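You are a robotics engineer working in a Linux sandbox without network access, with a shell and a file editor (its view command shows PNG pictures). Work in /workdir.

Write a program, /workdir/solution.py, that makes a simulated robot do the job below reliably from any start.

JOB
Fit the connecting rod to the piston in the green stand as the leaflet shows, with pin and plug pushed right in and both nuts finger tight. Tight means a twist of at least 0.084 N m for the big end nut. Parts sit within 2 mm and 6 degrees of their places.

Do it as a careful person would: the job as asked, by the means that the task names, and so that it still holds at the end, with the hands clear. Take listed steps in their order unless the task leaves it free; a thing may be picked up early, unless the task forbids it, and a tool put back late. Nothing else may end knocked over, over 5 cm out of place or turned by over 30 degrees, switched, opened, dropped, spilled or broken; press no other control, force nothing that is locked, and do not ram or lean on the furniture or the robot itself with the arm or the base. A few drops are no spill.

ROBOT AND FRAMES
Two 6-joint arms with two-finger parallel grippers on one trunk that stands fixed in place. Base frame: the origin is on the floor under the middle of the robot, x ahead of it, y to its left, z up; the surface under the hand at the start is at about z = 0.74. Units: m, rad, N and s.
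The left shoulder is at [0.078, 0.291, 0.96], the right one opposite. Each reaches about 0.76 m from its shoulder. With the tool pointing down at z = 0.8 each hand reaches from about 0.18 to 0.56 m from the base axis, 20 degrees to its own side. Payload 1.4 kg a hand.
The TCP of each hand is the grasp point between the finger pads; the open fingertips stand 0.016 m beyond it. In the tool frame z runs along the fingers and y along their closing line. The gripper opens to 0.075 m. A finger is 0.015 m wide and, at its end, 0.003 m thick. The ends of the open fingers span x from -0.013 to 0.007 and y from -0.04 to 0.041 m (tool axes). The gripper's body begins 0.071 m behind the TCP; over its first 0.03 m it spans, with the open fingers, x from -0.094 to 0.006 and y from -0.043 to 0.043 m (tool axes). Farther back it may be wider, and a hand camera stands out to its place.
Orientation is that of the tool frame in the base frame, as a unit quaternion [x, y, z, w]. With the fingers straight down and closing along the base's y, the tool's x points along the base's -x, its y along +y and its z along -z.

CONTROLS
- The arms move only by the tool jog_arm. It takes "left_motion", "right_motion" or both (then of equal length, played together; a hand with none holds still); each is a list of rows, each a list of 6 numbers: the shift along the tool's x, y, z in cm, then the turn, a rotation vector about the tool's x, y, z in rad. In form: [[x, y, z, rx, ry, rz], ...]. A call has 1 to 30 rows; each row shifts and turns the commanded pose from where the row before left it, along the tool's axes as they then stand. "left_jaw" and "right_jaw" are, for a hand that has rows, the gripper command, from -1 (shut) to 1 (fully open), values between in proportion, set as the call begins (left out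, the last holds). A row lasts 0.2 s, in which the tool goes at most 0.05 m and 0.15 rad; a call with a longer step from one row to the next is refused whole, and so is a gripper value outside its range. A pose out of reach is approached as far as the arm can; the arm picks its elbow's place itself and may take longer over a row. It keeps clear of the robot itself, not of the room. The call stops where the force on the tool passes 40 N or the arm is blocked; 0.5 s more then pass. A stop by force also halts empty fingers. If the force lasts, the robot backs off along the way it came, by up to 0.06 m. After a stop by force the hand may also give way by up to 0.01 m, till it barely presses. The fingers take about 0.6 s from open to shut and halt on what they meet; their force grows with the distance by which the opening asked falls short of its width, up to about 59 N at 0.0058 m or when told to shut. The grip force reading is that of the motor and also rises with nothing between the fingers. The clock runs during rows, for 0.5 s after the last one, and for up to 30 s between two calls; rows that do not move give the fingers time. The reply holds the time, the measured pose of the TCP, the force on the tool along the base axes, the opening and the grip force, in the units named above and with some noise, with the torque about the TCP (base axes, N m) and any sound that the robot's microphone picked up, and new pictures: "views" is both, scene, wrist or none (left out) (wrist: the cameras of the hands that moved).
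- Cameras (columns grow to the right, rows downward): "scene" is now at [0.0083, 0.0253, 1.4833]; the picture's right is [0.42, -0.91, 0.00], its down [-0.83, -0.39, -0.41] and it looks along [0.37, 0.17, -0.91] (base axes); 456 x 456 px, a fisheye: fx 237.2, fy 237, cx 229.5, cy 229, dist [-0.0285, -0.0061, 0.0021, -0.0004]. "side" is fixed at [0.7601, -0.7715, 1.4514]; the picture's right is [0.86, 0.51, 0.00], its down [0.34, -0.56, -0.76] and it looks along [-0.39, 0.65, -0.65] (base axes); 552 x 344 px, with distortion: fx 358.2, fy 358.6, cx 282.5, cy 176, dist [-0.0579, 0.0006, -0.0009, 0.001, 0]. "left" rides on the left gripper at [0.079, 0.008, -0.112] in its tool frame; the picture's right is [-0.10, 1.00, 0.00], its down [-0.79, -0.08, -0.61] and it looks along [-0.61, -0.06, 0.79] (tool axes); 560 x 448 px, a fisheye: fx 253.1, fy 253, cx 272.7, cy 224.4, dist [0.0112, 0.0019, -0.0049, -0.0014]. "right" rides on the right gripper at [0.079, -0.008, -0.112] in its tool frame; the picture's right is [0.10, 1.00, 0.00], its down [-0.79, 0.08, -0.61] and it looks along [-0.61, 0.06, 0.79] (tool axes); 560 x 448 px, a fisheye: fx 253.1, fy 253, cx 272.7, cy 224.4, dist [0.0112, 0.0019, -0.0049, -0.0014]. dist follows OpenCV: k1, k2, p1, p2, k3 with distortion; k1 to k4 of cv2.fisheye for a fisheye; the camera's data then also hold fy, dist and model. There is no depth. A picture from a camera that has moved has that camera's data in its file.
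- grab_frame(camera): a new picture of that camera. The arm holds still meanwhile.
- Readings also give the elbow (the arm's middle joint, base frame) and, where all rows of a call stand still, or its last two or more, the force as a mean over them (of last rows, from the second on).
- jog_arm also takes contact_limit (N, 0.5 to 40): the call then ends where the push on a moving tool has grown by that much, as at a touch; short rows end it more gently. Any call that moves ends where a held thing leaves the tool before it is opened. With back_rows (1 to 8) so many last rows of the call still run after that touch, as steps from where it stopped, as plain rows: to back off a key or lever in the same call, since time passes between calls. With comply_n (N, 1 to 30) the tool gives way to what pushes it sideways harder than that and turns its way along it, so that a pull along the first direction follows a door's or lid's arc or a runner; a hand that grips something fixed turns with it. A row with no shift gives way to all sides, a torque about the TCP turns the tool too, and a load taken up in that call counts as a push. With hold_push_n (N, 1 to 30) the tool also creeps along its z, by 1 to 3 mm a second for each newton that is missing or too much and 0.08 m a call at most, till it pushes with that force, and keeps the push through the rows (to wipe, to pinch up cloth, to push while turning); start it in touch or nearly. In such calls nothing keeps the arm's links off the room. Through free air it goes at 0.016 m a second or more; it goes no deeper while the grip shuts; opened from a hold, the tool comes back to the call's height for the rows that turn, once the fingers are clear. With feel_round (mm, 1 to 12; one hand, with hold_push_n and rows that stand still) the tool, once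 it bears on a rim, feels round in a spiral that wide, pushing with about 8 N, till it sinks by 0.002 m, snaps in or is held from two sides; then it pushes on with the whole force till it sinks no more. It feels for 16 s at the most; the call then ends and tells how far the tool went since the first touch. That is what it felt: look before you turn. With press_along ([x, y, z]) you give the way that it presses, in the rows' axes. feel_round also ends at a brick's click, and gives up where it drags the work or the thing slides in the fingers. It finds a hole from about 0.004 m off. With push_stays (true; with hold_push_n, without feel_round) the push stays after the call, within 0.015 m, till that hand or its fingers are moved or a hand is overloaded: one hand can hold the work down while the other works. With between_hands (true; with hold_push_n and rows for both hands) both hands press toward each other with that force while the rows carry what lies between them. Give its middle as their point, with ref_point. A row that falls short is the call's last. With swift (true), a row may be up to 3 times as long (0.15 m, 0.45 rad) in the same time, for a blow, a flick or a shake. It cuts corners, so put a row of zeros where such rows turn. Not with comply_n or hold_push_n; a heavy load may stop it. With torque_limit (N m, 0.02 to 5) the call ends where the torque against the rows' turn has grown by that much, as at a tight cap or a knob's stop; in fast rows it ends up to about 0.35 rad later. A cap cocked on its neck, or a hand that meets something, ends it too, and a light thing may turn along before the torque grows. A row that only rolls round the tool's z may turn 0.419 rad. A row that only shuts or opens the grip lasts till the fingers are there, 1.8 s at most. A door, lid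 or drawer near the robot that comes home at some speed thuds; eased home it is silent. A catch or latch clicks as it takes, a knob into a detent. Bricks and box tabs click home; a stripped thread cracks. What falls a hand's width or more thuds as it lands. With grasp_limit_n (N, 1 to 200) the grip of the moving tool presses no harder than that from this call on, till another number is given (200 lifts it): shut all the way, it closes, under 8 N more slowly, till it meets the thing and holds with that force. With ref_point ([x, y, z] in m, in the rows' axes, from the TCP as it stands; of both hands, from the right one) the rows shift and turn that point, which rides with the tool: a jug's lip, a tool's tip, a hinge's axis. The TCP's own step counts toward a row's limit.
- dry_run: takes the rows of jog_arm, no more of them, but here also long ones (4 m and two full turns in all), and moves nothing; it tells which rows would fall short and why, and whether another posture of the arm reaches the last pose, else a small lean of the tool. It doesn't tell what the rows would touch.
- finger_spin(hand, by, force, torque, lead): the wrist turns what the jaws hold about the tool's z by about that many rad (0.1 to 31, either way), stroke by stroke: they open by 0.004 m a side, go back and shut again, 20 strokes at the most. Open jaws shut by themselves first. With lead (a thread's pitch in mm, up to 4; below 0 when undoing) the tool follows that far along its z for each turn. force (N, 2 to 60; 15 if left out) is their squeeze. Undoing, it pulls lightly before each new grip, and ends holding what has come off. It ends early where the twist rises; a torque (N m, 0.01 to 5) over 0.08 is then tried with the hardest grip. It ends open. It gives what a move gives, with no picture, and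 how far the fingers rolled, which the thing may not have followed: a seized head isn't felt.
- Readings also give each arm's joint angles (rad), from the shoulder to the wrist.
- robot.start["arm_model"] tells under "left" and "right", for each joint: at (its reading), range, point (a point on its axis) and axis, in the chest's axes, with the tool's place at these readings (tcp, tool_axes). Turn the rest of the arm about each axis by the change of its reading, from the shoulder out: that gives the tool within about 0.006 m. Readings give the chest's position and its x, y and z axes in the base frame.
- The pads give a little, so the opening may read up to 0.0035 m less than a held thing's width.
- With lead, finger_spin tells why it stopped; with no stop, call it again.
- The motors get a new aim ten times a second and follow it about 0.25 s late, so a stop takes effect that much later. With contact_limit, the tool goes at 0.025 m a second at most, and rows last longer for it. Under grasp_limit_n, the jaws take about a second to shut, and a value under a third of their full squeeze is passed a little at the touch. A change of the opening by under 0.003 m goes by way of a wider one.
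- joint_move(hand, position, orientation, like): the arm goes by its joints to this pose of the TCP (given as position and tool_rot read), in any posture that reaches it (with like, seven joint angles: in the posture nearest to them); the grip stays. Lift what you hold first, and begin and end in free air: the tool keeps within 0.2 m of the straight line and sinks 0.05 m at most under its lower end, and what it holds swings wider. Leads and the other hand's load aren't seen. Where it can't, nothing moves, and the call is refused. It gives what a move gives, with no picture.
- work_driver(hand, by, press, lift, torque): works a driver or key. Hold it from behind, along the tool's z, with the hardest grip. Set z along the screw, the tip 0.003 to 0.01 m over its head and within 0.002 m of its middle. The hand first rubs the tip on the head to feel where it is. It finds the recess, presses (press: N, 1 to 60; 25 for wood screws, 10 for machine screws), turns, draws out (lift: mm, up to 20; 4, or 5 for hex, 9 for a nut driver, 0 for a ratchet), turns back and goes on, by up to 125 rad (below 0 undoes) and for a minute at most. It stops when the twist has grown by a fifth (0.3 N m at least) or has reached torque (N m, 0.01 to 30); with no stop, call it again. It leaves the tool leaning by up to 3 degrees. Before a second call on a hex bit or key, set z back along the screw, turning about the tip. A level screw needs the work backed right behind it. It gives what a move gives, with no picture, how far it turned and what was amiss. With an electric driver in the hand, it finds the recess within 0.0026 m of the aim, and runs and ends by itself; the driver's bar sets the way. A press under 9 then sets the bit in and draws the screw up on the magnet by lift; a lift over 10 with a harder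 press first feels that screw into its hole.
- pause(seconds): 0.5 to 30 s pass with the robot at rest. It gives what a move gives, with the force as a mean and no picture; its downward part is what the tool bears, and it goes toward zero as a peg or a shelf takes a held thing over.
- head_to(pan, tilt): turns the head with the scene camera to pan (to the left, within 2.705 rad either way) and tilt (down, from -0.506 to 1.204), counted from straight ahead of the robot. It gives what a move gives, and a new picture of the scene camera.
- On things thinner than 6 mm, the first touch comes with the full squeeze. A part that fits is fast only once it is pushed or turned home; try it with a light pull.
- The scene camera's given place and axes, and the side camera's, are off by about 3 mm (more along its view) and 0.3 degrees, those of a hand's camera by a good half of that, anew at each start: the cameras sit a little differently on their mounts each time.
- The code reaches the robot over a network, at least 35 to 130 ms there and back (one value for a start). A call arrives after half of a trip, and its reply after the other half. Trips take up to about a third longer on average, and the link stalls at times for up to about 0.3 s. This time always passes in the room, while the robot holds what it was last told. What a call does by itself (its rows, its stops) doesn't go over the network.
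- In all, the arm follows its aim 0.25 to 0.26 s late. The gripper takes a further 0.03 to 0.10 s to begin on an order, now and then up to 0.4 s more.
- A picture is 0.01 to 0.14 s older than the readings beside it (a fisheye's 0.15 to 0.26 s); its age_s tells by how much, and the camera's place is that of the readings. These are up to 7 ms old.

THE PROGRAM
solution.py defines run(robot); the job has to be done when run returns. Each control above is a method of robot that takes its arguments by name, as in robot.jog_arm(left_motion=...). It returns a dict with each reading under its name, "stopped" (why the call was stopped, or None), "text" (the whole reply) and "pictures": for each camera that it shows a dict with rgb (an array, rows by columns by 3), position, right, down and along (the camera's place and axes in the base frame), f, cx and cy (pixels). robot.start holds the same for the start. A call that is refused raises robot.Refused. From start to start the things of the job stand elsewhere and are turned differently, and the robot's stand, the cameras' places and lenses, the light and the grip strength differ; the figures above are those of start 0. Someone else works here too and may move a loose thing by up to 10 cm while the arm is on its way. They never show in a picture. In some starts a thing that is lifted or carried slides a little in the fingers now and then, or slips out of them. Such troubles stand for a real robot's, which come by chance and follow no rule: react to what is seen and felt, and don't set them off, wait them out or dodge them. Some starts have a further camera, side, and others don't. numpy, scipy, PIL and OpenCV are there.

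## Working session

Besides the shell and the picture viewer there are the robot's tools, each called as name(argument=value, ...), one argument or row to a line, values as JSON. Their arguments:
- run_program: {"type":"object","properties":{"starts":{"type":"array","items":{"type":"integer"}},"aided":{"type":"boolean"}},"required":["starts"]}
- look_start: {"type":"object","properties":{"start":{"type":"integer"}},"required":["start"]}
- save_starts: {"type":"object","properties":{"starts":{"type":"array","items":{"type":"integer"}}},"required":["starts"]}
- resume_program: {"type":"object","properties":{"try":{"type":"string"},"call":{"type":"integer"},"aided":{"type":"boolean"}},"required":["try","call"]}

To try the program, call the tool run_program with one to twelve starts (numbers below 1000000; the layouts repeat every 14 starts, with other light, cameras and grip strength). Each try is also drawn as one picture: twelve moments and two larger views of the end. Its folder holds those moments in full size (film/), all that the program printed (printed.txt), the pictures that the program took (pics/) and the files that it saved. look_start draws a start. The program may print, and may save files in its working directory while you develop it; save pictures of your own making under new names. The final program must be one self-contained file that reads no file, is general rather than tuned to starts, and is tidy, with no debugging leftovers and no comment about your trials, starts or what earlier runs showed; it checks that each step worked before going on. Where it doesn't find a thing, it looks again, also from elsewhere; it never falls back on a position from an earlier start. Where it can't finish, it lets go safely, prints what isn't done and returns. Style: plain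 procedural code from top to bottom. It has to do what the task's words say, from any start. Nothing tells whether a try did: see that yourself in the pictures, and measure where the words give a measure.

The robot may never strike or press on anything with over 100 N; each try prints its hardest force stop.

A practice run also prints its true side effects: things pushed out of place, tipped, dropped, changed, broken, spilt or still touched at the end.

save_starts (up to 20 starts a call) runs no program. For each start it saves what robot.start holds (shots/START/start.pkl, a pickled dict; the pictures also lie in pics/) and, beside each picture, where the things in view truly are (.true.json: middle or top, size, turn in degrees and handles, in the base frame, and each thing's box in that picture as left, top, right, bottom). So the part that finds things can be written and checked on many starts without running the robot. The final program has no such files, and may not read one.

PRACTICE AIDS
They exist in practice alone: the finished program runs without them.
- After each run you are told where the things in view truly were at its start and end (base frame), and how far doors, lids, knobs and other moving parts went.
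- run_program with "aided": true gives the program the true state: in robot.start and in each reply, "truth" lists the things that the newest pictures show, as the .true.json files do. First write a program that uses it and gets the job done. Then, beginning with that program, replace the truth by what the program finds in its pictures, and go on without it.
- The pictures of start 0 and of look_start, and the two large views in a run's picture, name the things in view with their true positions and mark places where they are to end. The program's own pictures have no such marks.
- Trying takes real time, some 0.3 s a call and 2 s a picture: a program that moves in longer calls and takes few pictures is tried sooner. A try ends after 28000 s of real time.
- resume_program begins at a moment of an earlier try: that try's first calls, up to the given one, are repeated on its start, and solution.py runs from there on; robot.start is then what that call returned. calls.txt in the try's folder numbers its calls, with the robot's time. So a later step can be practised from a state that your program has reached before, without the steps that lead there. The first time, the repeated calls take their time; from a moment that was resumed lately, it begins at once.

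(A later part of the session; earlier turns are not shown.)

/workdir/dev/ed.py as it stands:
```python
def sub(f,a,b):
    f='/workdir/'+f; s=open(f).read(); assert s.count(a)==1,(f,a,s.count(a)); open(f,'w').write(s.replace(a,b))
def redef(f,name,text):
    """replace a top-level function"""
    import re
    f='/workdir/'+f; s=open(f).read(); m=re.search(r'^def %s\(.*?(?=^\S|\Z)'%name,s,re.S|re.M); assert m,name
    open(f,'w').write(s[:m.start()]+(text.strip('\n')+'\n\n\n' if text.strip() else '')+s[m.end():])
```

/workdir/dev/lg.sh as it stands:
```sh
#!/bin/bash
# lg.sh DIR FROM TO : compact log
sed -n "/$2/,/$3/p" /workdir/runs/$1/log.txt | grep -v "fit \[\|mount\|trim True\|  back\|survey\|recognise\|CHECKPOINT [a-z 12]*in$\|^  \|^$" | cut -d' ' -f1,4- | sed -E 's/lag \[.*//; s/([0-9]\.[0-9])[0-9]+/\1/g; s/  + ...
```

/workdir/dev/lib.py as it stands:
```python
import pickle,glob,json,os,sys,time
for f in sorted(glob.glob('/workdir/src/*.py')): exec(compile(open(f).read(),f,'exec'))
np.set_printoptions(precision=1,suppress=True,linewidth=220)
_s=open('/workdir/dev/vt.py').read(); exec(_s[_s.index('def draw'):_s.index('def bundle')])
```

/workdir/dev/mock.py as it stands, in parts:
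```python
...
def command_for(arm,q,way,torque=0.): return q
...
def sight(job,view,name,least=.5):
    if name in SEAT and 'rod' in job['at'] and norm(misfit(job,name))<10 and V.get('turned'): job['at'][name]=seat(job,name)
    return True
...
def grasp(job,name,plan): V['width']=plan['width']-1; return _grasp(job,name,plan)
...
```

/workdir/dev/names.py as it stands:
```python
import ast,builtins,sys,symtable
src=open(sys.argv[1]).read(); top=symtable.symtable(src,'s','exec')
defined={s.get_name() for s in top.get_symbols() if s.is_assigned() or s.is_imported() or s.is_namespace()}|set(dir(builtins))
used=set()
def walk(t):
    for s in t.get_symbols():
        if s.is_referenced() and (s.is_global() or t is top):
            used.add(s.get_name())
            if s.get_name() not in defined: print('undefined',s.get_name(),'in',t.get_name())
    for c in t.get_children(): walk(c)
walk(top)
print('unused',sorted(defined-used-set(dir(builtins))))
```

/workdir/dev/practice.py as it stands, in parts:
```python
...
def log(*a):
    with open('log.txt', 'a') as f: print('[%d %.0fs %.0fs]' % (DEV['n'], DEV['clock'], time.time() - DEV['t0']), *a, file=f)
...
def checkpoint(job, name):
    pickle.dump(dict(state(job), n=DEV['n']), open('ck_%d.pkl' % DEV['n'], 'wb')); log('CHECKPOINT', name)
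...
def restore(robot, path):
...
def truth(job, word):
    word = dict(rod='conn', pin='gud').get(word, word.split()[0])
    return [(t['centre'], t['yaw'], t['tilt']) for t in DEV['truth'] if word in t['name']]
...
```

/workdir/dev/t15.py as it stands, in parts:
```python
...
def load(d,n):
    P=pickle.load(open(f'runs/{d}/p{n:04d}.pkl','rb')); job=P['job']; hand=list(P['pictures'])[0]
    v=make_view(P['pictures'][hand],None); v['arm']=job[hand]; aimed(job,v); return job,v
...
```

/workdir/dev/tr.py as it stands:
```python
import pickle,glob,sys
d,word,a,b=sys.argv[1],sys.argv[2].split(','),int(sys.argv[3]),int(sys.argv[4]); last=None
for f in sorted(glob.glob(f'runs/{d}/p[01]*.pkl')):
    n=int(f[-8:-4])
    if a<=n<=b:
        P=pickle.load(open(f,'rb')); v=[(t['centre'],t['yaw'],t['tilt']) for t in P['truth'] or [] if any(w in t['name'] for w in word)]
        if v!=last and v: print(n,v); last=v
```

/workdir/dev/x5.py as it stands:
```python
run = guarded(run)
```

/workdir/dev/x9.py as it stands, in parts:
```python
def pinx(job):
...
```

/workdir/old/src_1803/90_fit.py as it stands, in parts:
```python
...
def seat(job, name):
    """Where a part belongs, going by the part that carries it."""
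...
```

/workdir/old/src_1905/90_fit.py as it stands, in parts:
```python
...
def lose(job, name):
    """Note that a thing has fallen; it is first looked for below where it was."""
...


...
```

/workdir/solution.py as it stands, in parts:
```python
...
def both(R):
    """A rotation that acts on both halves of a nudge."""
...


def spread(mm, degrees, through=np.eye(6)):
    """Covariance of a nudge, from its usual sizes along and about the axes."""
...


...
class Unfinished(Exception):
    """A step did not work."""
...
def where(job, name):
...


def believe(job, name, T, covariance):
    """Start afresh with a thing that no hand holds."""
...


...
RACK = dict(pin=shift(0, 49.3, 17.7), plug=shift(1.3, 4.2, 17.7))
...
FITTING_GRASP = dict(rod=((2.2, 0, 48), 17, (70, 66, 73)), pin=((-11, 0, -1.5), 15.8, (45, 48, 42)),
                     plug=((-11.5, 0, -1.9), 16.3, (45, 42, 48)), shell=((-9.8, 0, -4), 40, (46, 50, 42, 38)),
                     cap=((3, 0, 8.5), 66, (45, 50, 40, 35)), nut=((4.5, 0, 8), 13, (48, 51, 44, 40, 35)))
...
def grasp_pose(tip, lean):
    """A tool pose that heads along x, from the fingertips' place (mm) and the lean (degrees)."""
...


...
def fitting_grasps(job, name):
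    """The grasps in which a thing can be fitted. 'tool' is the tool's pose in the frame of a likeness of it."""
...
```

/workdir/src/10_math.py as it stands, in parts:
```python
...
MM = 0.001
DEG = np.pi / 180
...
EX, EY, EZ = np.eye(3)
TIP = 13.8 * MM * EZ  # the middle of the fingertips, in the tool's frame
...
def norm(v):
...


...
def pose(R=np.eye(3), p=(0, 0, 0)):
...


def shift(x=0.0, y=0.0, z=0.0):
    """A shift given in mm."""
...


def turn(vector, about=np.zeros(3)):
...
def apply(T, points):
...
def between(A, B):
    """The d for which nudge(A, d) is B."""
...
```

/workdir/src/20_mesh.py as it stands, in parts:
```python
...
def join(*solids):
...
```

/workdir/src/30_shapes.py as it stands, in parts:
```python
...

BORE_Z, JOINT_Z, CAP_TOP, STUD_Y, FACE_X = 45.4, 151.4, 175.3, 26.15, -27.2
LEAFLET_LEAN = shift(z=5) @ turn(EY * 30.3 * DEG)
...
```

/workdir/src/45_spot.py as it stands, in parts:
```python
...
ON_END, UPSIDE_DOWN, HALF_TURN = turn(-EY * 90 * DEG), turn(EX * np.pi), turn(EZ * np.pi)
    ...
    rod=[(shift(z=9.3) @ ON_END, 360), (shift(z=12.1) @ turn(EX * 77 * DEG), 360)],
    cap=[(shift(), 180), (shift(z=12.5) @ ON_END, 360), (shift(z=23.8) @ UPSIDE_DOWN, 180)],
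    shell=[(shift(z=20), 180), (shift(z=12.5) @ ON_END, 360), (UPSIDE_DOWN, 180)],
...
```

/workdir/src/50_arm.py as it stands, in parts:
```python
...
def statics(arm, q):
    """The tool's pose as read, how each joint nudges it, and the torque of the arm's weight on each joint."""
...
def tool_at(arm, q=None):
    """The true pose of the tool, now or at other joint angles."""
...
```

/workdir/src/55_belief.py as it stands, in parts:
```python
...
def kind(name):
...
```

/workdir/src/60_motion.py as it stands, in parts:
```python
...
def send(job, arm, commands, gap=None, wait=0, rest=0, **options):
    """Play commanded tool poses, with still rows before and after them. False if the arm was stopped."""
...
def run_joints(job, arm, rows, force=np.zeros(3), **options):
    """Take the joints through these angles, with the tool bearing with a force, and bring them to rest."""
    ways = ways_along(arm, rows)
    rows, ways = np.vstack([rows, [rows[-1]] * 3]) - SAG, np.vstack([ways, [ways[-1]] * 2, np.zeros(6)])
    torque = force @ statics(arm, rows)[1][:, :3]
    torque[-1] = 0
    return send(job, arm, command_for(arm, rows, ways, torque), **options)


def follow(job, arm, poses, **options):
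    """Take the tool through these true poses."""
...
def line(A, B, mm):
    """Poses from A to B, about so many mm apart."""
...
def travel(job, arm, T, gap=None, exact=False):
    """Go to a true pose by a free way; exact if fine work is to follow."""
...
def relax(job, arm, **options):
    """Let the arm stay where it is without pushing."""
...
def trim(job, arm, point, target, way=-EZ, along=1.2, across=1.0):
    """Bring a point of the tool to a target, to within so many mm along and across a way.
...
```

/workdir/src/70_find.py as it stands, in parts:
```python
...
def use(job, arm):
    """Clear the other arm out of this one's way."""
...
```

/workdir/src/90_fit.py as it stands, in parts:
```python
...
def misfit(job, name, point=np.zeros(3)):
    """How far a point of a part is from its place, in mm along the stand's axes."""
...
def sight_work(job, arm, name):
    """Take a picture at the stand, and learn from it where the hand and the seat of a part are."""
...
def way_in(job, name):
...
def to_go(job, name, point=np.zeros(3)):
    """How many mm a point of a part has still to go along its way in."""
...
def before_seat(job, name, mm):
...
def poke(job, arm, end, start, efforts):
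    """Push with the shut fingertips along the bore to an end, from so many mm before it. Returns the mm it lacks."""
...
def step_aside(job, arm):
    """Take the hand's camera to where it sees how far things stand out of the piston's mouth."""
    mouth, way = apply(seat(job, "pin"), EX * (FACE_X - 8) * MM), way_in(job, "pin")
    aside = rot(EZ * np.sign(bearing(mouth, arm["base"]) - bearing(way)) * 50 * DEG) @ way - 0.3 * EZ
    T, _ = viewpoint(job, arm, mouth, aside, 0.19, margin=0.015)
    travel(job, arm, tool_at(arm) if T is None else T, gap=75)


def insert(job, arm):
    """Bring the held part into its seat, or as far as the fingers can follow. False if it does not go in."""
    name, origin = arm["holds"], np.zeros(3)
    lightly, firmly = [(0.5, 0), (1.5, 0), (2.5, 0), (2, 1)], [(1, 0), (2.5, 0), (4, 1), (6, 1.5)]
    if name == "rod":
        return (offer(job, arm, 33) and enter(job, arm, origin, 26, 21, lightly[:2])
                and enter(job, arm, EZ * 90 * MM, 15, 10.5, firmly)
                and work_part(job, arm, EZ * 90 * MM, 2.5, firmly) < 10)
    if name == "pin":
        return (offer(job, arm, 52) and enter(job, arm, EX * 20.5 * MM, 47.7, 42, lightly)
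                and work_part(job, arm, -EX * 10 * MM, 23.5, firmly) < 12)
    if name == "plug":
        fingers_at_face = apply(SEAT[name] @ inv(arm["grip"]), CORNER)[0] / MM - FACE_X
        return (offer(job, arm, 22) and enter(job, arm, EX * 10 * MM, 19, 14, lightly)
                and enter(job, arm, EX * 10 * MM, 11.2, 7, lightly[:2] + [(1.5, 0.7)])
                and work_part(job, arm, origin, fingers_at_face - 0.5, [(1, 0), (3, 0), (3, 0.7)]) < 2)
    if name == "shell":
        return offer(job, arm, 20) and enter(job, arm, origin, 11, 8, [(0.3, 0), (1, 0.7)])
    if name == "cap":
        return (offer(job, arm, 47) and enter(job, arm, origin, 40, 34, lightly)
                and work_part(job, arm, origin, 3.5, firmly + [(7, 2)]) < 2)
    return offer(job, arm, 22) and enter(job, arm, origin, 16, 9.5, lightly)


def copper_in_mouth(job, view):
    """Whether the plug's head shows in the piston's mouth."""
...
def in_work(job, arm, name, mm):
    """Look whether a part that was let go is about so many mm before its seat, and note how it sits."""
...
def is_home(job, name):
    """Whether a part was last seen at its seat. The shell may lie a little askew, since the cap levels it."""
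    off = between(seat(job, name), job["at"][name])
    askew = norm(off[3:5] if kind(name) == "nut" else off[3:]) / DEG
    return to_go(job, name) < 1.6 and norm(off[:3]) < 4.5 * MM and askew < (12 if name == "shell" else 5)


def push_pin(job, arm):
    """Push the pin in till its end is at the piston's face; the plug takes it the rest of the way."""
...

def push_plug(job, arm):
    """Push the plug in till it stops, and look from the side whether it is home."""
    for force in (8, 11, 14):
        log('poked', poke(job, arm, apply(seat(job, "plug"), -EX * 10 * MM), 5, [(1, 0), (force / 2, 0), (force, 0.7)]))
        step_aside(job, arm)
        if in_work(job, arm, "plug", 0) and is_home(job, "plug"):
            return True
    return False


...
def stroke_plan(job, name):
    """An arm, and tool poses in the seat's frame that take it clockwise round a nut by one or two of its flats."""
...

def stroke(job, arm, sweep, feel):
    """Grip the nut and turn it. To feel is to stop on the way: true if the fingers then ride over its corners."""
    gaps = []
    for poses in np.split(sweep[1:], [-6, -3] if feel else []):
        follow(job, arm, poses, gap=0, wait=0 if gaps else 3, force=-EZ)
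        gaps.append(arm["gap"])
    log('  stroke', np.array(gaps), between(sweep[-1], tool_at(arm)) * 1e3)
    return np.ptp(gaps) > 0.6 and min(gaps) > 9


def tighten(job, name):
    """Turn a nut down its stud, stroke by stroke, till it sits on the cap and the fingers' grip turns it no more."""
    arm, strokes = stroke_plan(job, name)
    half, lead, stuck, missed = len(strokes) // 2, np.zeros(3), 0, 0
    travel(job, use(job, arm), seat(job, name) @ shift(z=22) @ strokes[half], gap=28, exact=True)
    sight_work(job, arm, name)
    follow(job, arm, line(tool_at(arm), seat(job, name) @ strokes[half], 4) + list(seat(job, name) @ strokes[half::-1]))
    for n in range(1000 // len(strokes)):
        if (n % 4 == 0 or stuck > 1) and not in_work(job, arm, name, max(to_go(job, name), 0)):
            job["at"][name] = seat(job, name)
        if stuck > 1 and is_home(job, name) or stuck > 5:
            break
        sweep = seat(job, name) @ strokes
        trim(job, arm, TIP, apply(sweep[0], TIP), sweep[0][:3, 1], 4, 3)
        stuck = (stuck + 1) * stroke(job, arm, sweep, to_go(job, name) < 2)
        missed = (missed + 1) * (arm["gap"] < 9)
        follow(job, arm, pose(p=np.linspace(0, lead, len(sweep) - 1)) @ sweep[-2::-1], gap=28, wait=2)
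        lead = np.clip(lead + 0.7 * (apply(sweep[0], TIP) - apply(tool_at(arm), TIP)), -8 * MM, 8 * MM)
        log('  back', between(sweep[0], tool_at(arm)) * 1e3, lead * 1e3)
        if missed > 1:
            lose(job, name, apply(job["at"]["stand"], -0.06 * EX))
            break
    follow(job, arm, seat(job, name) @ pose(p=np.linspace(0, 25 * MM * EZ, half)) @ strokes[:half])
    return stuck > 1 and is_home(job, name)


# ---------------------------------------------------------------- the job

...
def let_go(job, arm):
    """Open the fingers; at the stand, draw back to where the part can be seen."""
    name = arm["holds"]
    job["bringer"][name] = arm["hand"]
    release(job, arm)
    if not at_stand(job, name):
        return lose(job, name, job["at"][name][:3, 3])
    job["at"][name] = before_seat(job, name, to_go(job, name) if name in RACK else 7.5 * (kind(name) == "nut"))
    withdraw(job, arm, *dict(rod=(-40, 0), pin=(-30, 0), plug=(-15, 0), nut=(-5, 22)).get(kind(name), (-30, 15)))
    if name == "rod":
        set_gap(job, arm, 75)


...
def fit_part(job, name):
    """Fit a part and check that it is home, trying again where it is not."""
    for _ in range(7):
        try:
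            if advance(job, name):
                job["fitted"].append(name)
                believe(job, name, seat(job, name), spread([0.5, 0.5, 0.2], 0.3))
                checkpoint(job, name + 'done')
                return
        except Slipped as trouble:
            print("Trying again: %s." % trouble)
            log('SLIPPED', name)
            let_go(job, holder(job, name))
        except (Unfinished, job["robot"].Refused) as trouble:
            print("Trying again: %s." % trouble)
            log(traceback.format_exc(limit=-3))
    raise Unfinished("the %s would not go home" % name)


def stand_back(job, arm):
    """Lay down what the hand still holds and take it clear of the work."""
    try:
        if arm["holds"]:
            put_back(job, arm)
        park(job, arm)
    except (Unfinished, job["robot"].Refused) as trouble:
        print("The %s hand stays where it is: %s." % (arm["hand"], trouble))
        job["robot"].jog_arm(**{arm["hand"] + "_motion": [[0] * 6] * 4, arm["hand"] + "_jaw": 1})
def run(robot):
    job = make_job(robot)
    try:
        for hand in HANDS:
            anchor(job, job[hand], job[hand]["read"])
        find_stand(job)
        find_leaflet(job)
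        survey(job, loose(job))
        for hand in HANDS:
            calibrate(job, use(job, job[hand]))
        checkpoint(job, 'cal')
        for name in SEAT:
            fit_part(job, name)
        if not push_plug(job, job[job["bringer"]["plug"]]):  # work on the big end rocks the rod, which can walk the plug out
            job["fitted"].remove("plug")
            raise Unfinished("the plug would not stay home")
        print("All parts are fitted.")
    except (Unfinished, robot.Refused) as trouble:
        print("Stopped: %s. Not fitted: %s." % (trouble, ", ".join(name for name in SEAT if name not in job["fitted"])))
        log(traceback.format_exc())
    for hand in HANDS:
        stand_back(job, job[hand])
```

View /workdir/v/a.png

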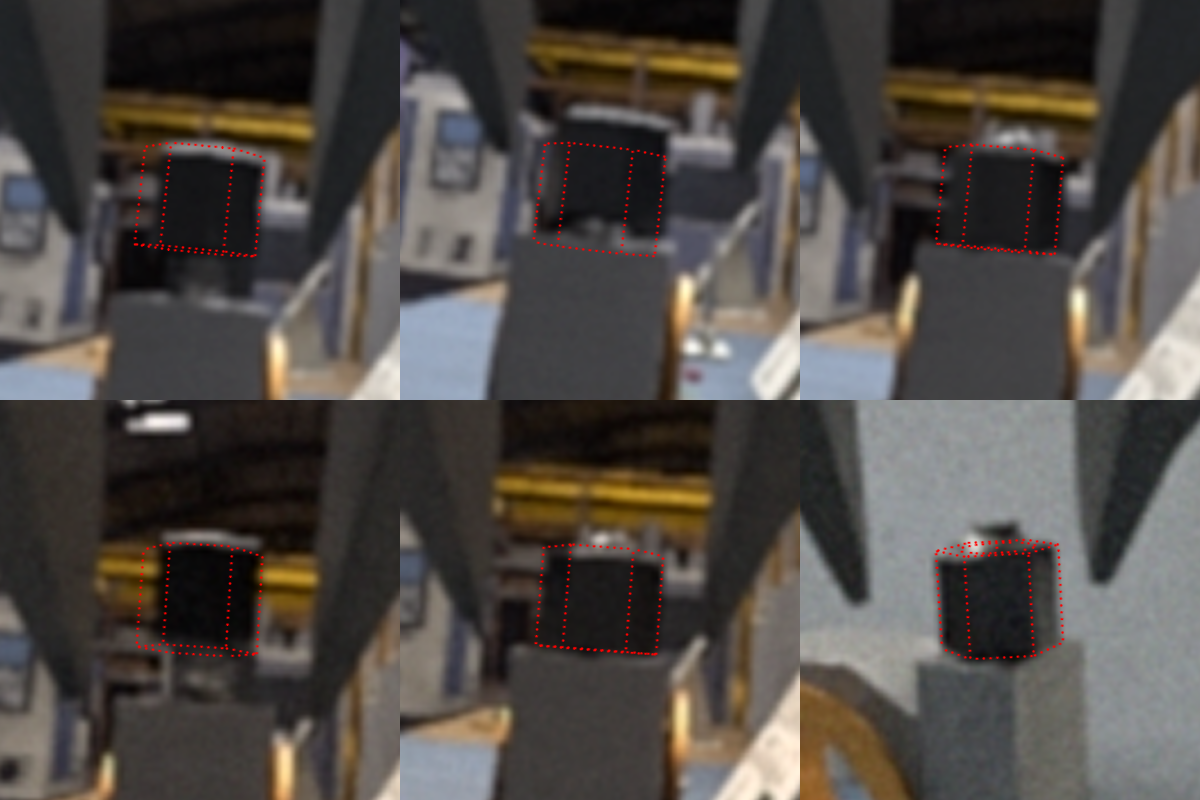

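```bash
cd /workdir; python3 - <<'E'
exec(open('dev/ed.py').read())
sub('src/60_motion.py','''    torque = force @ statics(arm, rows)[1][:, :3]
    torque[-1] = 0
    return send(job, arm, command_for(arm, rows, ways, torque), **options)''','''    return send(job, arm, command_for(arm, rows, ways, force @ statics(arm, rows)[1][:, :3]), **options)''')
redef('src/90_fit.py','stroke','''
def stroke(job, arm, sweep, feel):
    """Grip the nut and turn it. To feel is to go in short steps, till the nut stays behind and spreads the fingers.

    A steady pull keeps the rod from rocking, which would walk the pin out.
    Returns the poses that the tool went through, and whether the nut stayed behind."""
    pull, gaps = -4.5 * way_in(job, "pin") - 0.5 * EZ, []
    for first, end in itertools.pairwise([0, *range(1, len(sweep) + 1, 2)] if feel else [0, len(sweep)]):
        follow(job, arm, sweep[first:end], gap=0, wait=0 if gaps else 3, force=pull, grasp_limit_n=30)
        gaps.append(arm["gap"])
        spread_out = gaps[-1] > max(min(gaps), 12.1) + 0.6
        if spread_out or gaps[-1] < 9:
            break
    log('  stroke', np.array(gaps), between(sweep[end - 1], tool_at(arm)) * 1e3)
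    relax(job, arm)
    return sweep[:end], spread_out
''')
redef('src/90_fit.py','tighten','''
def tighten(job, name):
    """Turn a nut down its stud, stroke by stroke, till it sits on the cap and the fingers' grip turns it no more.

    To spread the fingers it has to resist with twice the twist that counts as tight."""
    arm, strokes = stroke_plan(job, name)
    half, lead, missed, by_corners, tight = len(strokes) // 2, np.zeros(3), 0, False, False
    travel(job, use(job, arm), seat(job, name) @ shift(z=22) @ strokes[half], gap=28, exact=True)
    sight_work(job, arm, name)
    follow(job, arm, line(tool_at(arm), seat(job, name) @ strokes[half], 4) + list(seat(job, name) @ strokes[half::-1]))
    for n in range(800 // len(strokes)):
        unseen = (n % 4 == 0 or tight or missed) and not in_work(job, arm, name, max(to_go(job, name), 0))
        if tight or unseen and missed > 1:
            break
        sweep = seat(job, name) @ (strokes[:-4] if by_corners else strokes)  # a shorter stroke brings the flats round
        trim(job, arm, TIP, apply(sweep[0], TIP), sweep[0][:3, 1], 4, 3)
        sweep, tight = stroke(job, arm, sweep, to_go(job, name) < 1.7 or missed)
        missed, by_corners = (missed + 1) * (arm["gap"] < 9), arm["gap"] > 13.5
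        job["at"][name] = shift(z=-PITCH * (len(sweep) - 1) / 48) @ job["at"][name]
        follow(job, arm, pose(p=np.linspace(0, lead, len(sweep))) @ sweep[::-1], gap=28, wait=1)
        lead = np.clip(lead + 0.7 * (apply(sweep[0], TIP) - apply(tool_at(arm), TIP)), -8 * MM, 8 * MM)
        log('  back', between(sweep[0], tool_at(arm)) * 1e3, lead * 1e3)
    follow(job, arm, seat(job, name) @ pose(p=np.linspace(0, 25 * MM * EZ, half)) @ strokes[:half])
    if unseen and missed > 1:
        lose(job, name, apply(job["at"]["stand"], -0.06 * EX))
    return tight and to_go(job, name) < 1.6
''')
sub('src/90_fit.py','''    askew = norm(off[3:5] if kind(name) == "nut" else off[3:]) / DEG
    return to_go(job, name) < 1.6 and norm(off[:3]) < 4.5 * MM and askew < (12 if name == "shell" else 5)''','''    return to_go(job, name) < 1.6 and norm(off[:3]) < 4.5 * MM and norm(off[3:]) < (12 if name == "shell" else 5) * DEG''')
sub('src/30_shapes.py','BORE_Z, JOINT_Z, CAP_TOP, STUD_Y, FACE_X = 45.4, 151.4, 175.3, 26.15, -27.2','BORE_Z, JOINT_Z, CAP_TOP, STUD_Y, FACE_X, PITCH = 45.4, 151.4, 175.3, 26.15, -27.2, 1.25')
sub('src/45_spot.py','''    cap=[(shift(), 180), (shift(z=12.5) @ ON_END, 360), (shift(z=23.8) @ UPSIDE_DOWN, 180)],''','''    cap=[(shift(), 180), (shift(z=12.5) @ ON_END, 360), (shift(z=23.8) @ UPSIDE_DOWN, 180),
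         (shift(z=33) @ turn(EX * 90 * DEG), 360)],''')
E
cat > dev/x10.py <<'E'
@guarded
def run(robot):
    job = restore(robot, '034_start102/ck_323.pkl'); name='nut 1'
    print(tighten(job,name), pinx(job))
    arm=job[job['bringer']['plug']]
    for F in (10, 20, 32):
        print(F, poke(job, arm, apply(seat(job, "plug"), -EX * 6 * MM), 9, [(1, 0), (F / 2, 0), (F, 0), (F, 1)]))
        step_aside(job, arm); in_work(job, arm, 'plug', 0); print(misfit(job,'plug'), pinx(job))
E
dev/build.sh dev/practice.py dev/x9.py dev/x10.py
```

```text
2099 solution.py
```

resume_program(
  try="034_start102",
  call=323,
  aided=true,
)

```text
start 102: the program ran to its end; ended at 984 s after 163 calls; force stops 0; side effects: none; picture: runs/039_start102/film.png
truly, at the start (base frame, m): connecting rod middle [0.368, 0.232, 0.749], turned -36.0 degrees; gudgeon pin middle [0.422, 0.086, 0.758], turned -33.0 degrees; pin plug middle [0.461, 0.062, 0.758], turned -33.0 degrees; bearing shell middle [0.482, 0.218, 0.75], turned 19.0 degrees; rod cap middle [0.573, 0.408, 0.752], turned -13.0 degrees; big end nut middle [0.719, 0.219, 0.746], turned 84.0 degrees; big end nut middle [0.683, 0.078, 0.746], turned -76.0 degrees; engine piston middle [0.545, 0.262, 0.781], turned -45.0 degrees; pin block middle [0.464, 0.059, 0.747], turned -33.0 degrees
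truly, at the end (base frame, m): connecting rod middle [0.545, 0.262, 0.852], turned 135.0 degrees; pin plug middle [0.531, 0.249, 0.786], turned -45.0 degrees; bearing shell middle [0.544, 0.262, 0.881], turned 135.0 degrees; rod cap middle [0.544, 0.262, 0.903], turned -45.0 degrees; big end nut middle [0.719, 0.219, 0.746], turned 84.0 degrees; big end nut middle [0.526, 0.281, 0.921], turned -56.0 degrees; engine piston middle [0.545, 0.262, 0.781], turned -45.0 degrees; pin block middle [0.464, 0.058, 0.747], turned -33.0 degrees
True -21.2 -0.7 y-45
10 3.341862608793434
[ 0.5 -0.1  0.2] -19.8 -0.0 y-45
20 1.8135956162765012
[ 0.5  0.  -0.1] -19.8 -0.7 y-45
32 3.9470374407459383
[ 0.9  0.  -0.1] -19.1 -0.7 y-45
```

```bash
cd /workdir; cat > dev/nut.sh <<'E'
#!/bin/bash
for d in "$@"; do echo -n "${d#*start}: "; grep " stroke \|in_work nut\|NOTE\|nut [12]done\|trim False" $d/log.txt | sed -n '/in_work nut/,$p' | cut -d' ' -f4- | sed -E 's/  +/ /g; s/ ?stroke (\[[^]]*\]).*/\1/; s/in_work nut . ([TF])[a-z]* \[ ?[^ ]+ [^ ]+ ([^] ]+).*/(\1 \2)/; s/NOTE.*left the tool.*/OFF/; s/CHECKPOINT//; s/trim False.*/tF/; s/1([1-4])\./\1./g' | cut -c1-70 | tr -d '\n'; echo; done
E
chmod +x dev/nut.sh; dev/nut.sh runs/039_start102; grep -i "heard" runs/039_start102/log.txt; tail -12 runs/039_start102/trace.txt
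```

```text
102: (T 8.3)[2.5][2.5][2.5][2.5](T 6.8)[2.5][2.5][2.2][2.5](T 5.1)[2.2][2.2][2.2][2.2](T 3.5)[2.2][2.2][2.2][2.2](T 0.1)[2.2 2.2 2.2 2.2 2.2 2.2 2.2 2.2 2.2][2.2 2.2 2.2 2.2 2.2 2.2 2.2 2.2 2.2][2.2 2.2 2.5 3.1](T 0.6) tF tF tFNOTE jog_arm stopped in row 7 (left hand): the arm was blocked (hand oNOTE jog_arm stopped in row 15 (left hand): the arm was blocked (hand 
473 j2 l tip -34.0 -1.9 39.5 | dq 6 -4 0 3 13 0 | e 25 -30 -3 -2 -13 -0 | g 0.0 32 | F -1 -3 0
474 j2 l tip -34.9 -2.2 40.6 | dq -6 -1 0 2 -11 -2 | e 3 -1 -3 -36 -40 2 | g 0.0 32 | F -1 0 0
475 j2 l tip -34.1 -2.0 39.3 | dq 7 1 -0 -1 15 2 | e 25 -2 -2 -35 -15 -2 | g 0.0 32 | F -2 -3 2
476 j6 l tip -34.2 -1.8 39.1 | dq 1 0 -2 2 3 11 | e 24 -9 -15 -29 -16 16 | g 0.0 32 | F -4 -2 0
477 j8 l tip -32.1 -1.0 41.5 | dq 4 -4 -2 2 -4 11 | e 99 -40 -55 -182 -222 14 | g 0.0 33 | F -14 -15 -1
478 j7 l tip -32.2 -1.1 41.7 | dq -0 -0 -1 2 0 3 | e 100 -36 -56 -184 -225 17 | g 0.0 32 | F -14 -14 -3
479 j7 l tip -43.7 -3.1 36.7 | dq -16 -1 7 14 26 -5 | e 197 -57 -102 -359 -466 23 | g 0.0 32 | F -22 -26 -6
480 j0 l tip -34.5 -1.8 40.9 | dq 17 -4 -3 -12 -8 1 | e 4 -1 2 -7 -6 3 | g 0.0 32 | F 0 -1 -0
481 j18 l tip -43.1 -2.4 37.5 | dq -13 -2 6 14 14 -11 | e 189 -62 -95 -359 -464 17 | g 0.0 33 | F -1 -2 -0
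482 j0 l tip -34.4 -1.7 42.1 | dq 16 -4 -4 -11 -8 -1 | e 4 0 0 -4 -6 2 | g 0.0 32 | F -1 -0 -0
483 j9 l tip -68.3 -2.7 48.8 | dq -81 -47 40 70 -38 -100 | e -0 -3 -0 -3 2 2 | g 0.0 32 | F 1 1 0
484 j16 l tip -72.0 25.7 91.8 | dq 165 -321 606 -881 588 1159 | e -0 -2 -2 1 -3 -5 | g 74.9 0 | F -1 -0 -1
```

```bash
cd /workdir; grep -h "  copper" runs/03[0-4]_*/log.txt | awk '{printf "%.2f\n",$5}' | sort -n | tr '\n' ' '; python3 - <<'E'
exec(open('dev/ed.py').read())
redef('src/90_fit.py','push_plug','''
def push_plug(job, arm):
    """Push the plug in, and the pin ahead of it, till they stop."""
    poke(job, arm, apply(seat(job, "plug"), -EX * 10 * MM), max(to_go(job, "plug"), 3) + 2, [(1, 0), (4, 0), (8, 0.7)])
    job["at"]["plug"] = seat(job, "plug")
''')
redef('src/90_fit.py','in_work','''
def in_work(job, arm, name):
    """Look whether a part that was let go is about as far in as it should be, and note how it sits."""
    T = before_seat(job, name, max(to_go(job, name), 0))
    doubt = ([4, 0.5, 0.5], 1.5) if name in RACK else ([1, 1, 4], [4, 3, 3])
    doubt = ([0.8, 0.8, 1.5], [1.5, 1.5, 25]) if kind(name) == "nut" else doubt
    believe(job, name, T, spread(*doubt, both(T[:3, :3])))
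    view = sight_work(job, arm, name)
    seen = sight(job, view, name, dict(pin=0.5, plug=0.3).get(name, 0.55))
    log('in_work', name, seen, misfit(job, name), between(seat(job, name), where(job, name))[3:] / DEG, truth(job, name))
    return copper_in_mouth(job, view) if name == "plug" else seen
''')
sub('src/90_fit.py','in_work(job, arm, name, max(to_go(job, name), 0))','in_work(job, arm, name)')
sub('src/90_fit.py','7.5 * (kind(name) == "nut")','8.2 * (kind(name) == "nut")')
sub('src/90_fit.py','''    if name == "pin":
        if to_go(job, name) < 36:  # it went deep enough in the fingers for the bore to bear it
            return push_pin(job, arm)
        step_aside(job, arm)
    if not in_work(job, arm, name, to_go(job, name)):
        return lose(job, name, apply(job["at"]["stand"], -0.06 * EX))
    checkpoint(job, name + 'in')
    if name in RACK:
        return push_pin(job, arm) if name == "pin" else push_plug(job, arm)
    if is_home(job, name):
        return True
    grasp(job, name, next(plan for plan in fitting_grasps(job, name) if plan["arm"] is arm))
    return False
''','''    if name == "pin" and to_go(job, name) < 36:  # it went deep enough in the fingers for the bore to bear it
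        return push_pin(job, arm)
    if name == "plug":
        push_plug(job, arm)
    if name in RACK:
        step_aside(job, arm)
    elif norm(between(tool_at(arm), job["at"][name])[:3]) > 0.12:
        travel(job, use(job, arm), seat(job, name) @ shift(-40, 0, 15) @ grasp_pose(FITTING_GRASP[name][0], 60), gap=75)
    if not in_work(job, arm, name):
        return lose(job, name, apply(job["at"]["stand"], -0.06 * EX))
    checkpoint(job, name + 'in')
    if name in RACK:
        return push_pin(job, arm) if name == "pin" else is_home(job, name)
    if is_home(job, name):
        return True
    grasp(job, name, next(plan for plan in fitting_grasps(job, name) if plan["arm"] is arm))
    return False
''')
sub('src/90_fit.py','''    travel(job, arm, tool_at(arm) if T is None else T, gap=75)''','''    travel(job, use(job, arm), tool_at(arm) if T is None else T, gap=75)''')
sub('src/90_fit.py','''            log(traceback.format_exc(limit=-3))
    raise Unfinished("the %s would not go home" % name)
''','''            log(traceback.format_exc(limit=-3))
        if name in job["bringer"] and name not in job["at"]:  # it is nowhere on the bench, so look in the work again
            job["at"][name] = before_seat(job, name, 38 * (name == "pin"))
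    raise Unfinished("the %s would not go home" % name)


def refit_plug(job):
    """Work on the big end rocks the rod, which can walk pin and plug out, so they are pushed home once more."""
    job["fitted"].remove("plug")
    job["at"]["plug"] = before_seat(job, "plug", 10)
    fit_part(job, "plug")
''')
sub('src/90_fit.py','''        if not push_plug(job, job[job["bringer"]["plug"]]):  # work on the big end rocks the rod, which can walk the plug out
            job["fitted"].remove("plug")
            raise Unfinished("the plug would not stay home")
''','''        refit_plug(job)
''')
E
sed -i "s/^def stroke(\*a).*/def stroke(*a): r=_stroke(*a); V['turned']=True; return r[0],True/" dev/mock.py
dev/build.sh dev/practice.py dev/x5.py; python3 dev/names.py solution.py; timeout 550 python3 dev/mock.py 0 3 4 7 10 2>&1 | tail -8 | cut -c1-200; for s in 98 100 101 103 105 106 107 108 109 111 99 102; do echo -n "$s: "; sed -n '/CHECKPOINT cal/,/nut 1$/p' runs/034_start$s/log.txt | grep "enter\|CHECKPOINT.*done\|SLIP\| plan .*\[\|work [4-9] [^0]\|Unfin" | awk '{ if($4=="enter") printf "e%s,%s ",$5,$6; else if($4=="plan") printf "mv "; else if($4=="work") printf "w%s ",$5; else printf "%s%s | ",($4=="SLIPPED"?"SLIP":""),$5}' | sed 's/e0,0/e/g;s/done//g'; echo; done
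```

```text
0.00 0.00 0.02 0.03 0.03 0.04 0.06 0.06 0.72 0.75 0.76 0.76 0.82 0.82 0.82 0.83 0.83 0.84 0.84 0.85 0.85 0.86 0.86 0.87 0.87 0.87 0.88 0.89 0.89 0.89 0.89 0.89 0.90 0.90 0.90 0.90 0.91 0.91 0.92 0.92 0.93 0.94 0.94 0.94 0.95 0.95 0.95 0.96 0.96 0.98 0.98 0.98 0.99 0.99 1.01 1.02 1.03 1.03 1.06 1.07 2081 solution.py
unused ['force', 'os', 'restore']
0 3s 162 365.6 ['rod right 1.7*', 'rod left 0.4', 'pin right 0.6', 'plug right 0.4', 'shell left 0.4', 'cap left 0.9', 'nut 1 right 0.7', 'nut 2 right 0.6']
3 2s 164 332.20000000000005 ['rod right 3.4*', 'rod right 0.4', 'pin right 0.8', 'plug right 0.5', 'shell right 0.4', 'cap right 0.6', 'nut 1 right 0.6', 'nut 2 right 0.8']
4 8s 186 384.6 ['rod left 0.9', 'pin left 1.5', 'plug left 1.0', 'shell left 2.2*', 'shell left 0.5', 'cap left 2.2*', 'cap left 0.6', 'nut 1 left 3.0*', 'nut 1 left 0.5', 'nut 2 left 0.8']
7 8s 177 372.70000000000005 ['rod left 2.1*', 'rod left 0.5', 'pin left 0.8', 'plug left 0.7', 'shell left 0.4', 'cap left 0.5', 'nut 1 left 0.7', 'nut 2 right 2.3*', 'nut 2 left 0.6']
10 5s 160 335.40000000000003 ['rod right 1.3', 'pin right 0.7', 'plug right 0.4', 'shell right 0.6', 'cap left 2.7*', 'cap right 1.0', 'nut 1 right 0.7', 'nut 2 right 0.6']
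98: mv SLIProd | SLIProd | e e w4 rod | e e2,0 e-2,0 e0,2 e0,-2 e3.5,0 e-3.5,0 e pin | e e plug | e shell | e cap | 
100: mv e e rod | e e2,0 w4 pin | e e plug | mv SLIPshell | SLIPshell | mv e shell | e cap | 
101: mv e e rod | e pin | e e plug | e shell | e cap | 
103: mv e e rod | e pin | e e plug | e shell | e cap | 
105: mv e e rod | e w4 w6 w6 pin | e e plug | e shell | e cap | 
106: mv e e w4 rod | e pin | e e e e plug | e shell | e cap | 
107: mv e e w4 rod | mv e pin | e e e2,0 plug | e shell | e cap | 
108: e e w4 rod | e w4 pin | e e plug | e shell | mv e cap | 
109: mv e e w4 rod | e pin | e e plug | mv e shell | mv e cap | 
111: mv e e rod | e w4 pin | e e plug | e shell | e cap | 
99: mv e e2,0 e-2,0 e rod | e w4 pin | e e plug | e shell | SLIPcap | mv not | not | not | not | not | not | not | not | not | not | not | not | not | not | 
102: e e rod | e pin | e e plug | mv e shell | mv e cap | 
```

```bash
cd /workdir; sed -n '/grasp pin/,/pindone/p' runs/034_start98/log.txt | grep "enter\|work\|near\|fit \['pin\|grasp\|trim F" | cut -d' ' -f1,4- | sed -E 's/lag.*//; s/  +/ /g' | cut -c1-70 | head -48 | paste - - ; W=150 dev/lg.sh 034_start99 "CHECKPOINT rod$" roddone
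```

```text
[138 grasp pin right 14.8 [ 1.1 0. -0.1 0. 0. 0. ]	[139 fit ['pin'] 0.67 [ 0.2 -0.2 -0.3 1.2 -4.7 24.7]
[142 fit ['pin'] 0.50 [ -0. -0. 0. 1.3 -88.7 -2.2]	[144 fit ['pin'] 0.61 [ 0.1 0.1 1. -0.2 -39.5 3.7]
[144 near [-51.3 0.3 1.5] [ 0.2 -2.1 -0. ] 	[159 trim False 9 [-2.2 -1.3 -1.6]
[159 enter 0 0 [-47.8 -1.2 -1.6]	[160 work 0.5 0 [-5.8 -0.8 -0.4]
[161 work 1.5 0 [-5.7 -1. -0.2]	[162 work 2.5 0 [-5.8 -1. -0.4]
[163 work 2 1 [-5.9 -1.1 -0.9]	[165 fit ['pin'] 0.67 [ -0. 0.1 0.7 -0.2 -39. 0.2]
[181 trim False 9 [-2.1 -0.8 -1.1]	[181 enter 2 0 [-47.8 -0.8 0.9]
[182 work 0.5 0 [-5.5 -0.8 -0.3]	[183 work 1.5 0 [-5.5 -0.8 -0.6]
[184 work 2.5 0 [-5.3 -1.1 0.1]	[185 work 2 1 [-5. -1.2 0.9]
[187 fit ['pin'] 0.66 [ 0.1 -0.2 0.7 0.2 -30.1 -13.4]	[200 trim False 9 [-3.2 1.2 1. ]
[200 enter -2 0 [-48.9 1.2 -1. ]	[201 work 0.5 0 [-6.8 1.2 0.9]
[202 work 1.5 0 [-6.6 0.9 0.8]	[203 work 2.5 0 [-6.5 0.8 0.7]
[204 work 2 1 [-6.3 1. 1.1]	[206 fit ['pin'] 0.73 [ 0.4 -0.2 1.7 0.2 -27.2 -19.4]
[219 trim False 9 [-2.5 -1.3 -2.1]	[219 enter 0 2 [-48.2 0.6 -2.1]
[220 work 0.5 0 [-6.3 -0.8 -0.7]	[221 work 1.5 0 [-6. -0.9 -0.9]
[222 work 2.5 0 [-6.1 -0.9 -0.8]	[223 work 2 1 [-5.8 -1. -0.9]
[225 fit ['pin'] 0.64 [ 0.2 -0.2 0. 0.4 17.8 -18. ]	[242 trim False 9 [-1.5 -0.6 -1.1]
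[242 enter 0 -2 [-47.2 -2.6 -1.1]	[243 work 0.5 0 [-5.1 -0.2 -0.1]
[244 work 1.5 0 [-4.9 -0.4 -0.4]	[245 work 2.5 0 [-5. -0.5 -0.7]
[246 work 2 1 [-4.8 -0.5 -0.7]	[248 fit ['pin'] 0.68 [ 0.2 -0. 0.4 -1.8 25.4 -9.5]
[264 trim False 9 [-1.4 0.2 -0.9]	[264 enter 3.5 0 [-47.1 0.2 2.6]
[265 work 0.5 0 [-4.8 0.2 0.5]	[266 work 1.5 0 [-4.4 0. 0.4]
[267 work 2.5 0 [-4.2 -0.2 0.3]	[268 work 2 1 [-4.1 -0.3 0.6]
[270 fit ['pin'] 0.65 [ 0.1 -0.1 0.5 0.1 -10.4 -8.3]	[284 trim False 9 [-3. -1.3 -1.1]
[84 CHECKPOINT rod
[90 near [-0.2 -0.3 34. ] [0.4 0.2 0.1] 
[94 enter 0 0 [-0.1 -0.2 25.4]
 0.5 0 [2.1 1.2 4.5] ; 1.5 0 [2.2 1.7 4.5] ;[102 enter 2 0 [ 1.3 -0.6 25.5]
 0.5 0 [1.5 1.1 4.7] ; 1.5 0 [0.7 2.8 4.7] ;[108 enter -2 0 [-3.3 -0. 23.6]
 0.5 0 [-1.3 -0.1 2.6] ; 1.5 0 [-3.3 -1.4 -7.4] ;[113 enter 0 0 [-0.7 -0.7 9. ]
 1 0 [-1. 0.3 -1.6] ;[119 in_work rod True [-1. -0.5 -2.1] [-0. 0.4 -0.6] [([0.5, 0.0, 0.8], 90.0, 0)]
[119 CHECKPOINT roddone
```

```bash
cd /workdir; python3 dev/tr.py 034_start98 gud 138 290; python3 dev/pv.py 034_start98 139 142 144 165 225 270 names=pin zoom=pin m=22 size=400x400 cols=3 sight=stand
```

```text
139 [([0.452, -0.119, 0.788], -76.0, 90)]
142 [([0.503, 0.003, 0.785], -92.0, 86)]
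144 [([0.519, 0.001, 0.785], -93.0, 80)]
165 [([0.518, 0.001, 0.785], -94.0, 79)]
187 [([0.518, 0.002, 0.784], -94.0, 76)]
206 [([0.515, 0.001, 0.784], -94.0, 74)]
225 [([0.518, 0.002, 0.784], -93.0, 73)]
248 [([0.517, 0.001, 0.784], -92.0, 74)]
270 [([0.516, 0.002, 0.782], -91.0, 76)]
290 [([0.516, 0.003, 0.784], -90.0, 75)]
```

View /workdir/v/a.png

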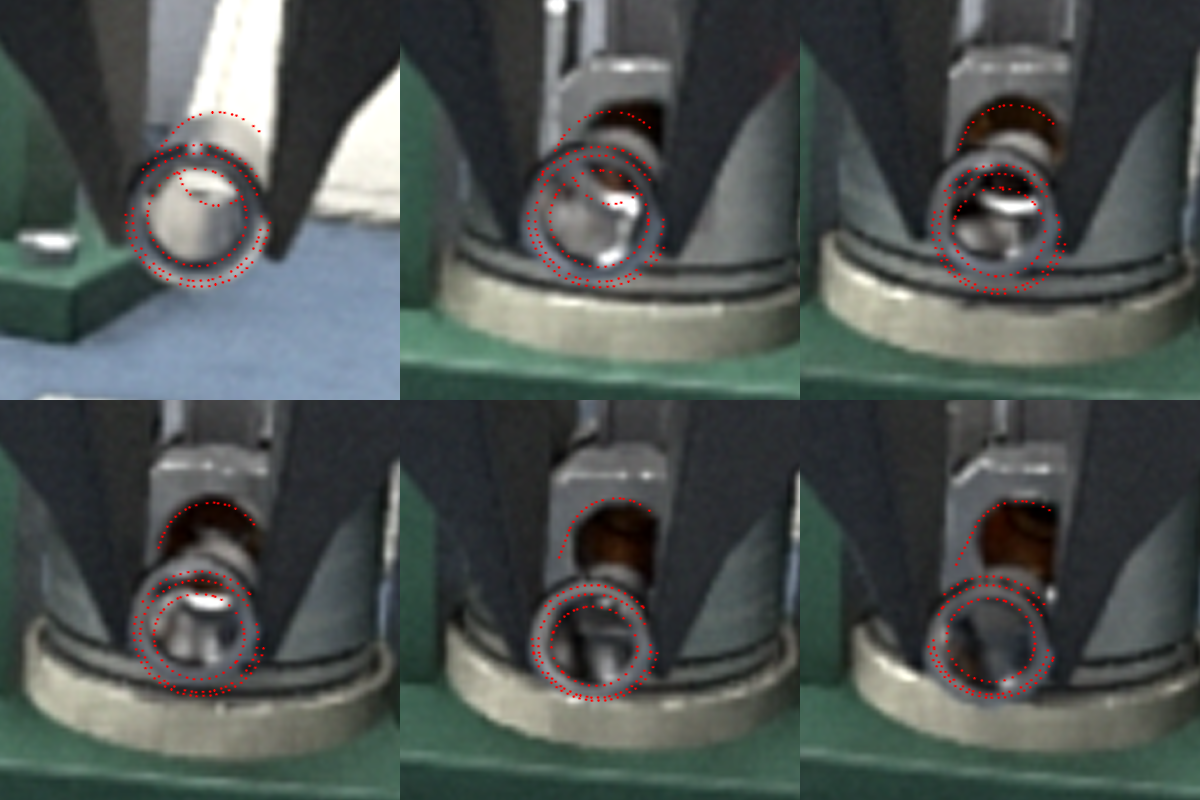

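```bash
cd /workdir; cat > dev/tilts.py <<'E'
exec(open('/workdir/dev/lib.py').read())
W=dict(pin='gud',plug='plug',shell='shell',cap='cap')
R={}
for d in sys.argv[1:]:
    k=0;last=None
    for f in sorted(glob.glob(f'runs/{d}/p0*.pkl')):
        P=pickle.load(open(f,'rb')); job=P['job']; hand=list(P['pictures'])[0]
        if hand=='scene': continue
        arm=job[hand]; name=arm['holds']
        k=k+1 if name==last else 0; last=name
        if name not in W or k>2: continue
        t=[t['tilt'] for t in P['truth'] or [] if W[name] in t['name']]
        if k==0: R.setdefault(name,[]).append(d.split('start')[1]+':')
        R[name][-1]+=' %s'%((90-t[0] if name in RACK else t[0]) if t else '?')
for n in R: print(n,' | '.join(R[n]))
E
python3 dev/tilts.py $(cd runs; ls -d 033_* 034_* 030_*)
```

```text
pin 12: 0 1 1 | 17: 0 1 -1 | 18: 0 1 1 | 21: 0 -1 0 | 10: -1 1 1 | 12: 0 1 1 | 17: 0 1 1 | 18: 0 1 -1 | 2: 0 1 2 | 21: 0 0 1 | 8: 1 2 2 | 9: 0 1 2 | 100: 0 4 2 | 101: 0 1 2 | 102: 0 1 0 | 103: 0 1 2 | 105: 0 | 105: 0 -5 -5 | 106: 1 1 2 | 107: 1 1 1 | 108: 0 1 2 | 109: 0 2 3 | 111: 0 2 1 | 98: 0 4 10 | 98: -1 1 2 | 99: 0 1 1
plug 12: -1 -2 -3 | 12: 17 -3 -3 | 17: 1 -2 -2 | 17: 18 -2 -1 | 17: 0 -13 -7 | 17: 17 -5 -5 | 18: 1 1 0 | 18: 17 -2 4 | 10: 0 0 1 | 12: 0 -1 -1 | 17: 0 -1 0 | 18: 0 0 0 | 2: -1 0 0 | 21: -1 -1 1 | 8: 0 -1 0 | 9: 1 0 0 | 100: 0 1 0 | 101: -1 -1 -1 | 102: 0 0 0 | 103: -1 -1 -1 | 105: 0 -2 -1 | 106: 0 -1 -1 | 106: 17 -4 -3 | 107: 0 1 1 | 108: 0 -1 0 | 109: 0 1 1 | 111: 0 -1 0 | 98: -1 -2 -1 | 99: -1 -1 -1
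shell 12: 0 0 0 | 17: 0 1 1 | 100: 1 | 100: 1 1 1 | 101: 1 1 0 | 102: 0 0 0 | 103: 1 0 0 | 105: 1 0 0 | 106: 0 1 0 | 107: 0 1 1 | 108: 1 1 1 | 109: 0 2 1 | 111: 0 1 1 | 98: 1 1 0 | 99: 13 1 1
cap 12: 0 0 1 | 17: 1 1 1 | 100: 1 1 0 | 101: 0 1 2 | 102: 0 1 0 | 103: 0 2 1 | 105: 0 1 0 | 106: 3 1 0 | 107: 1 1 0 | 108: 0 2 3 | 109: 0 1 0 | 111: 0 1 1 | 98: 0 1 0 | 99: 0
```

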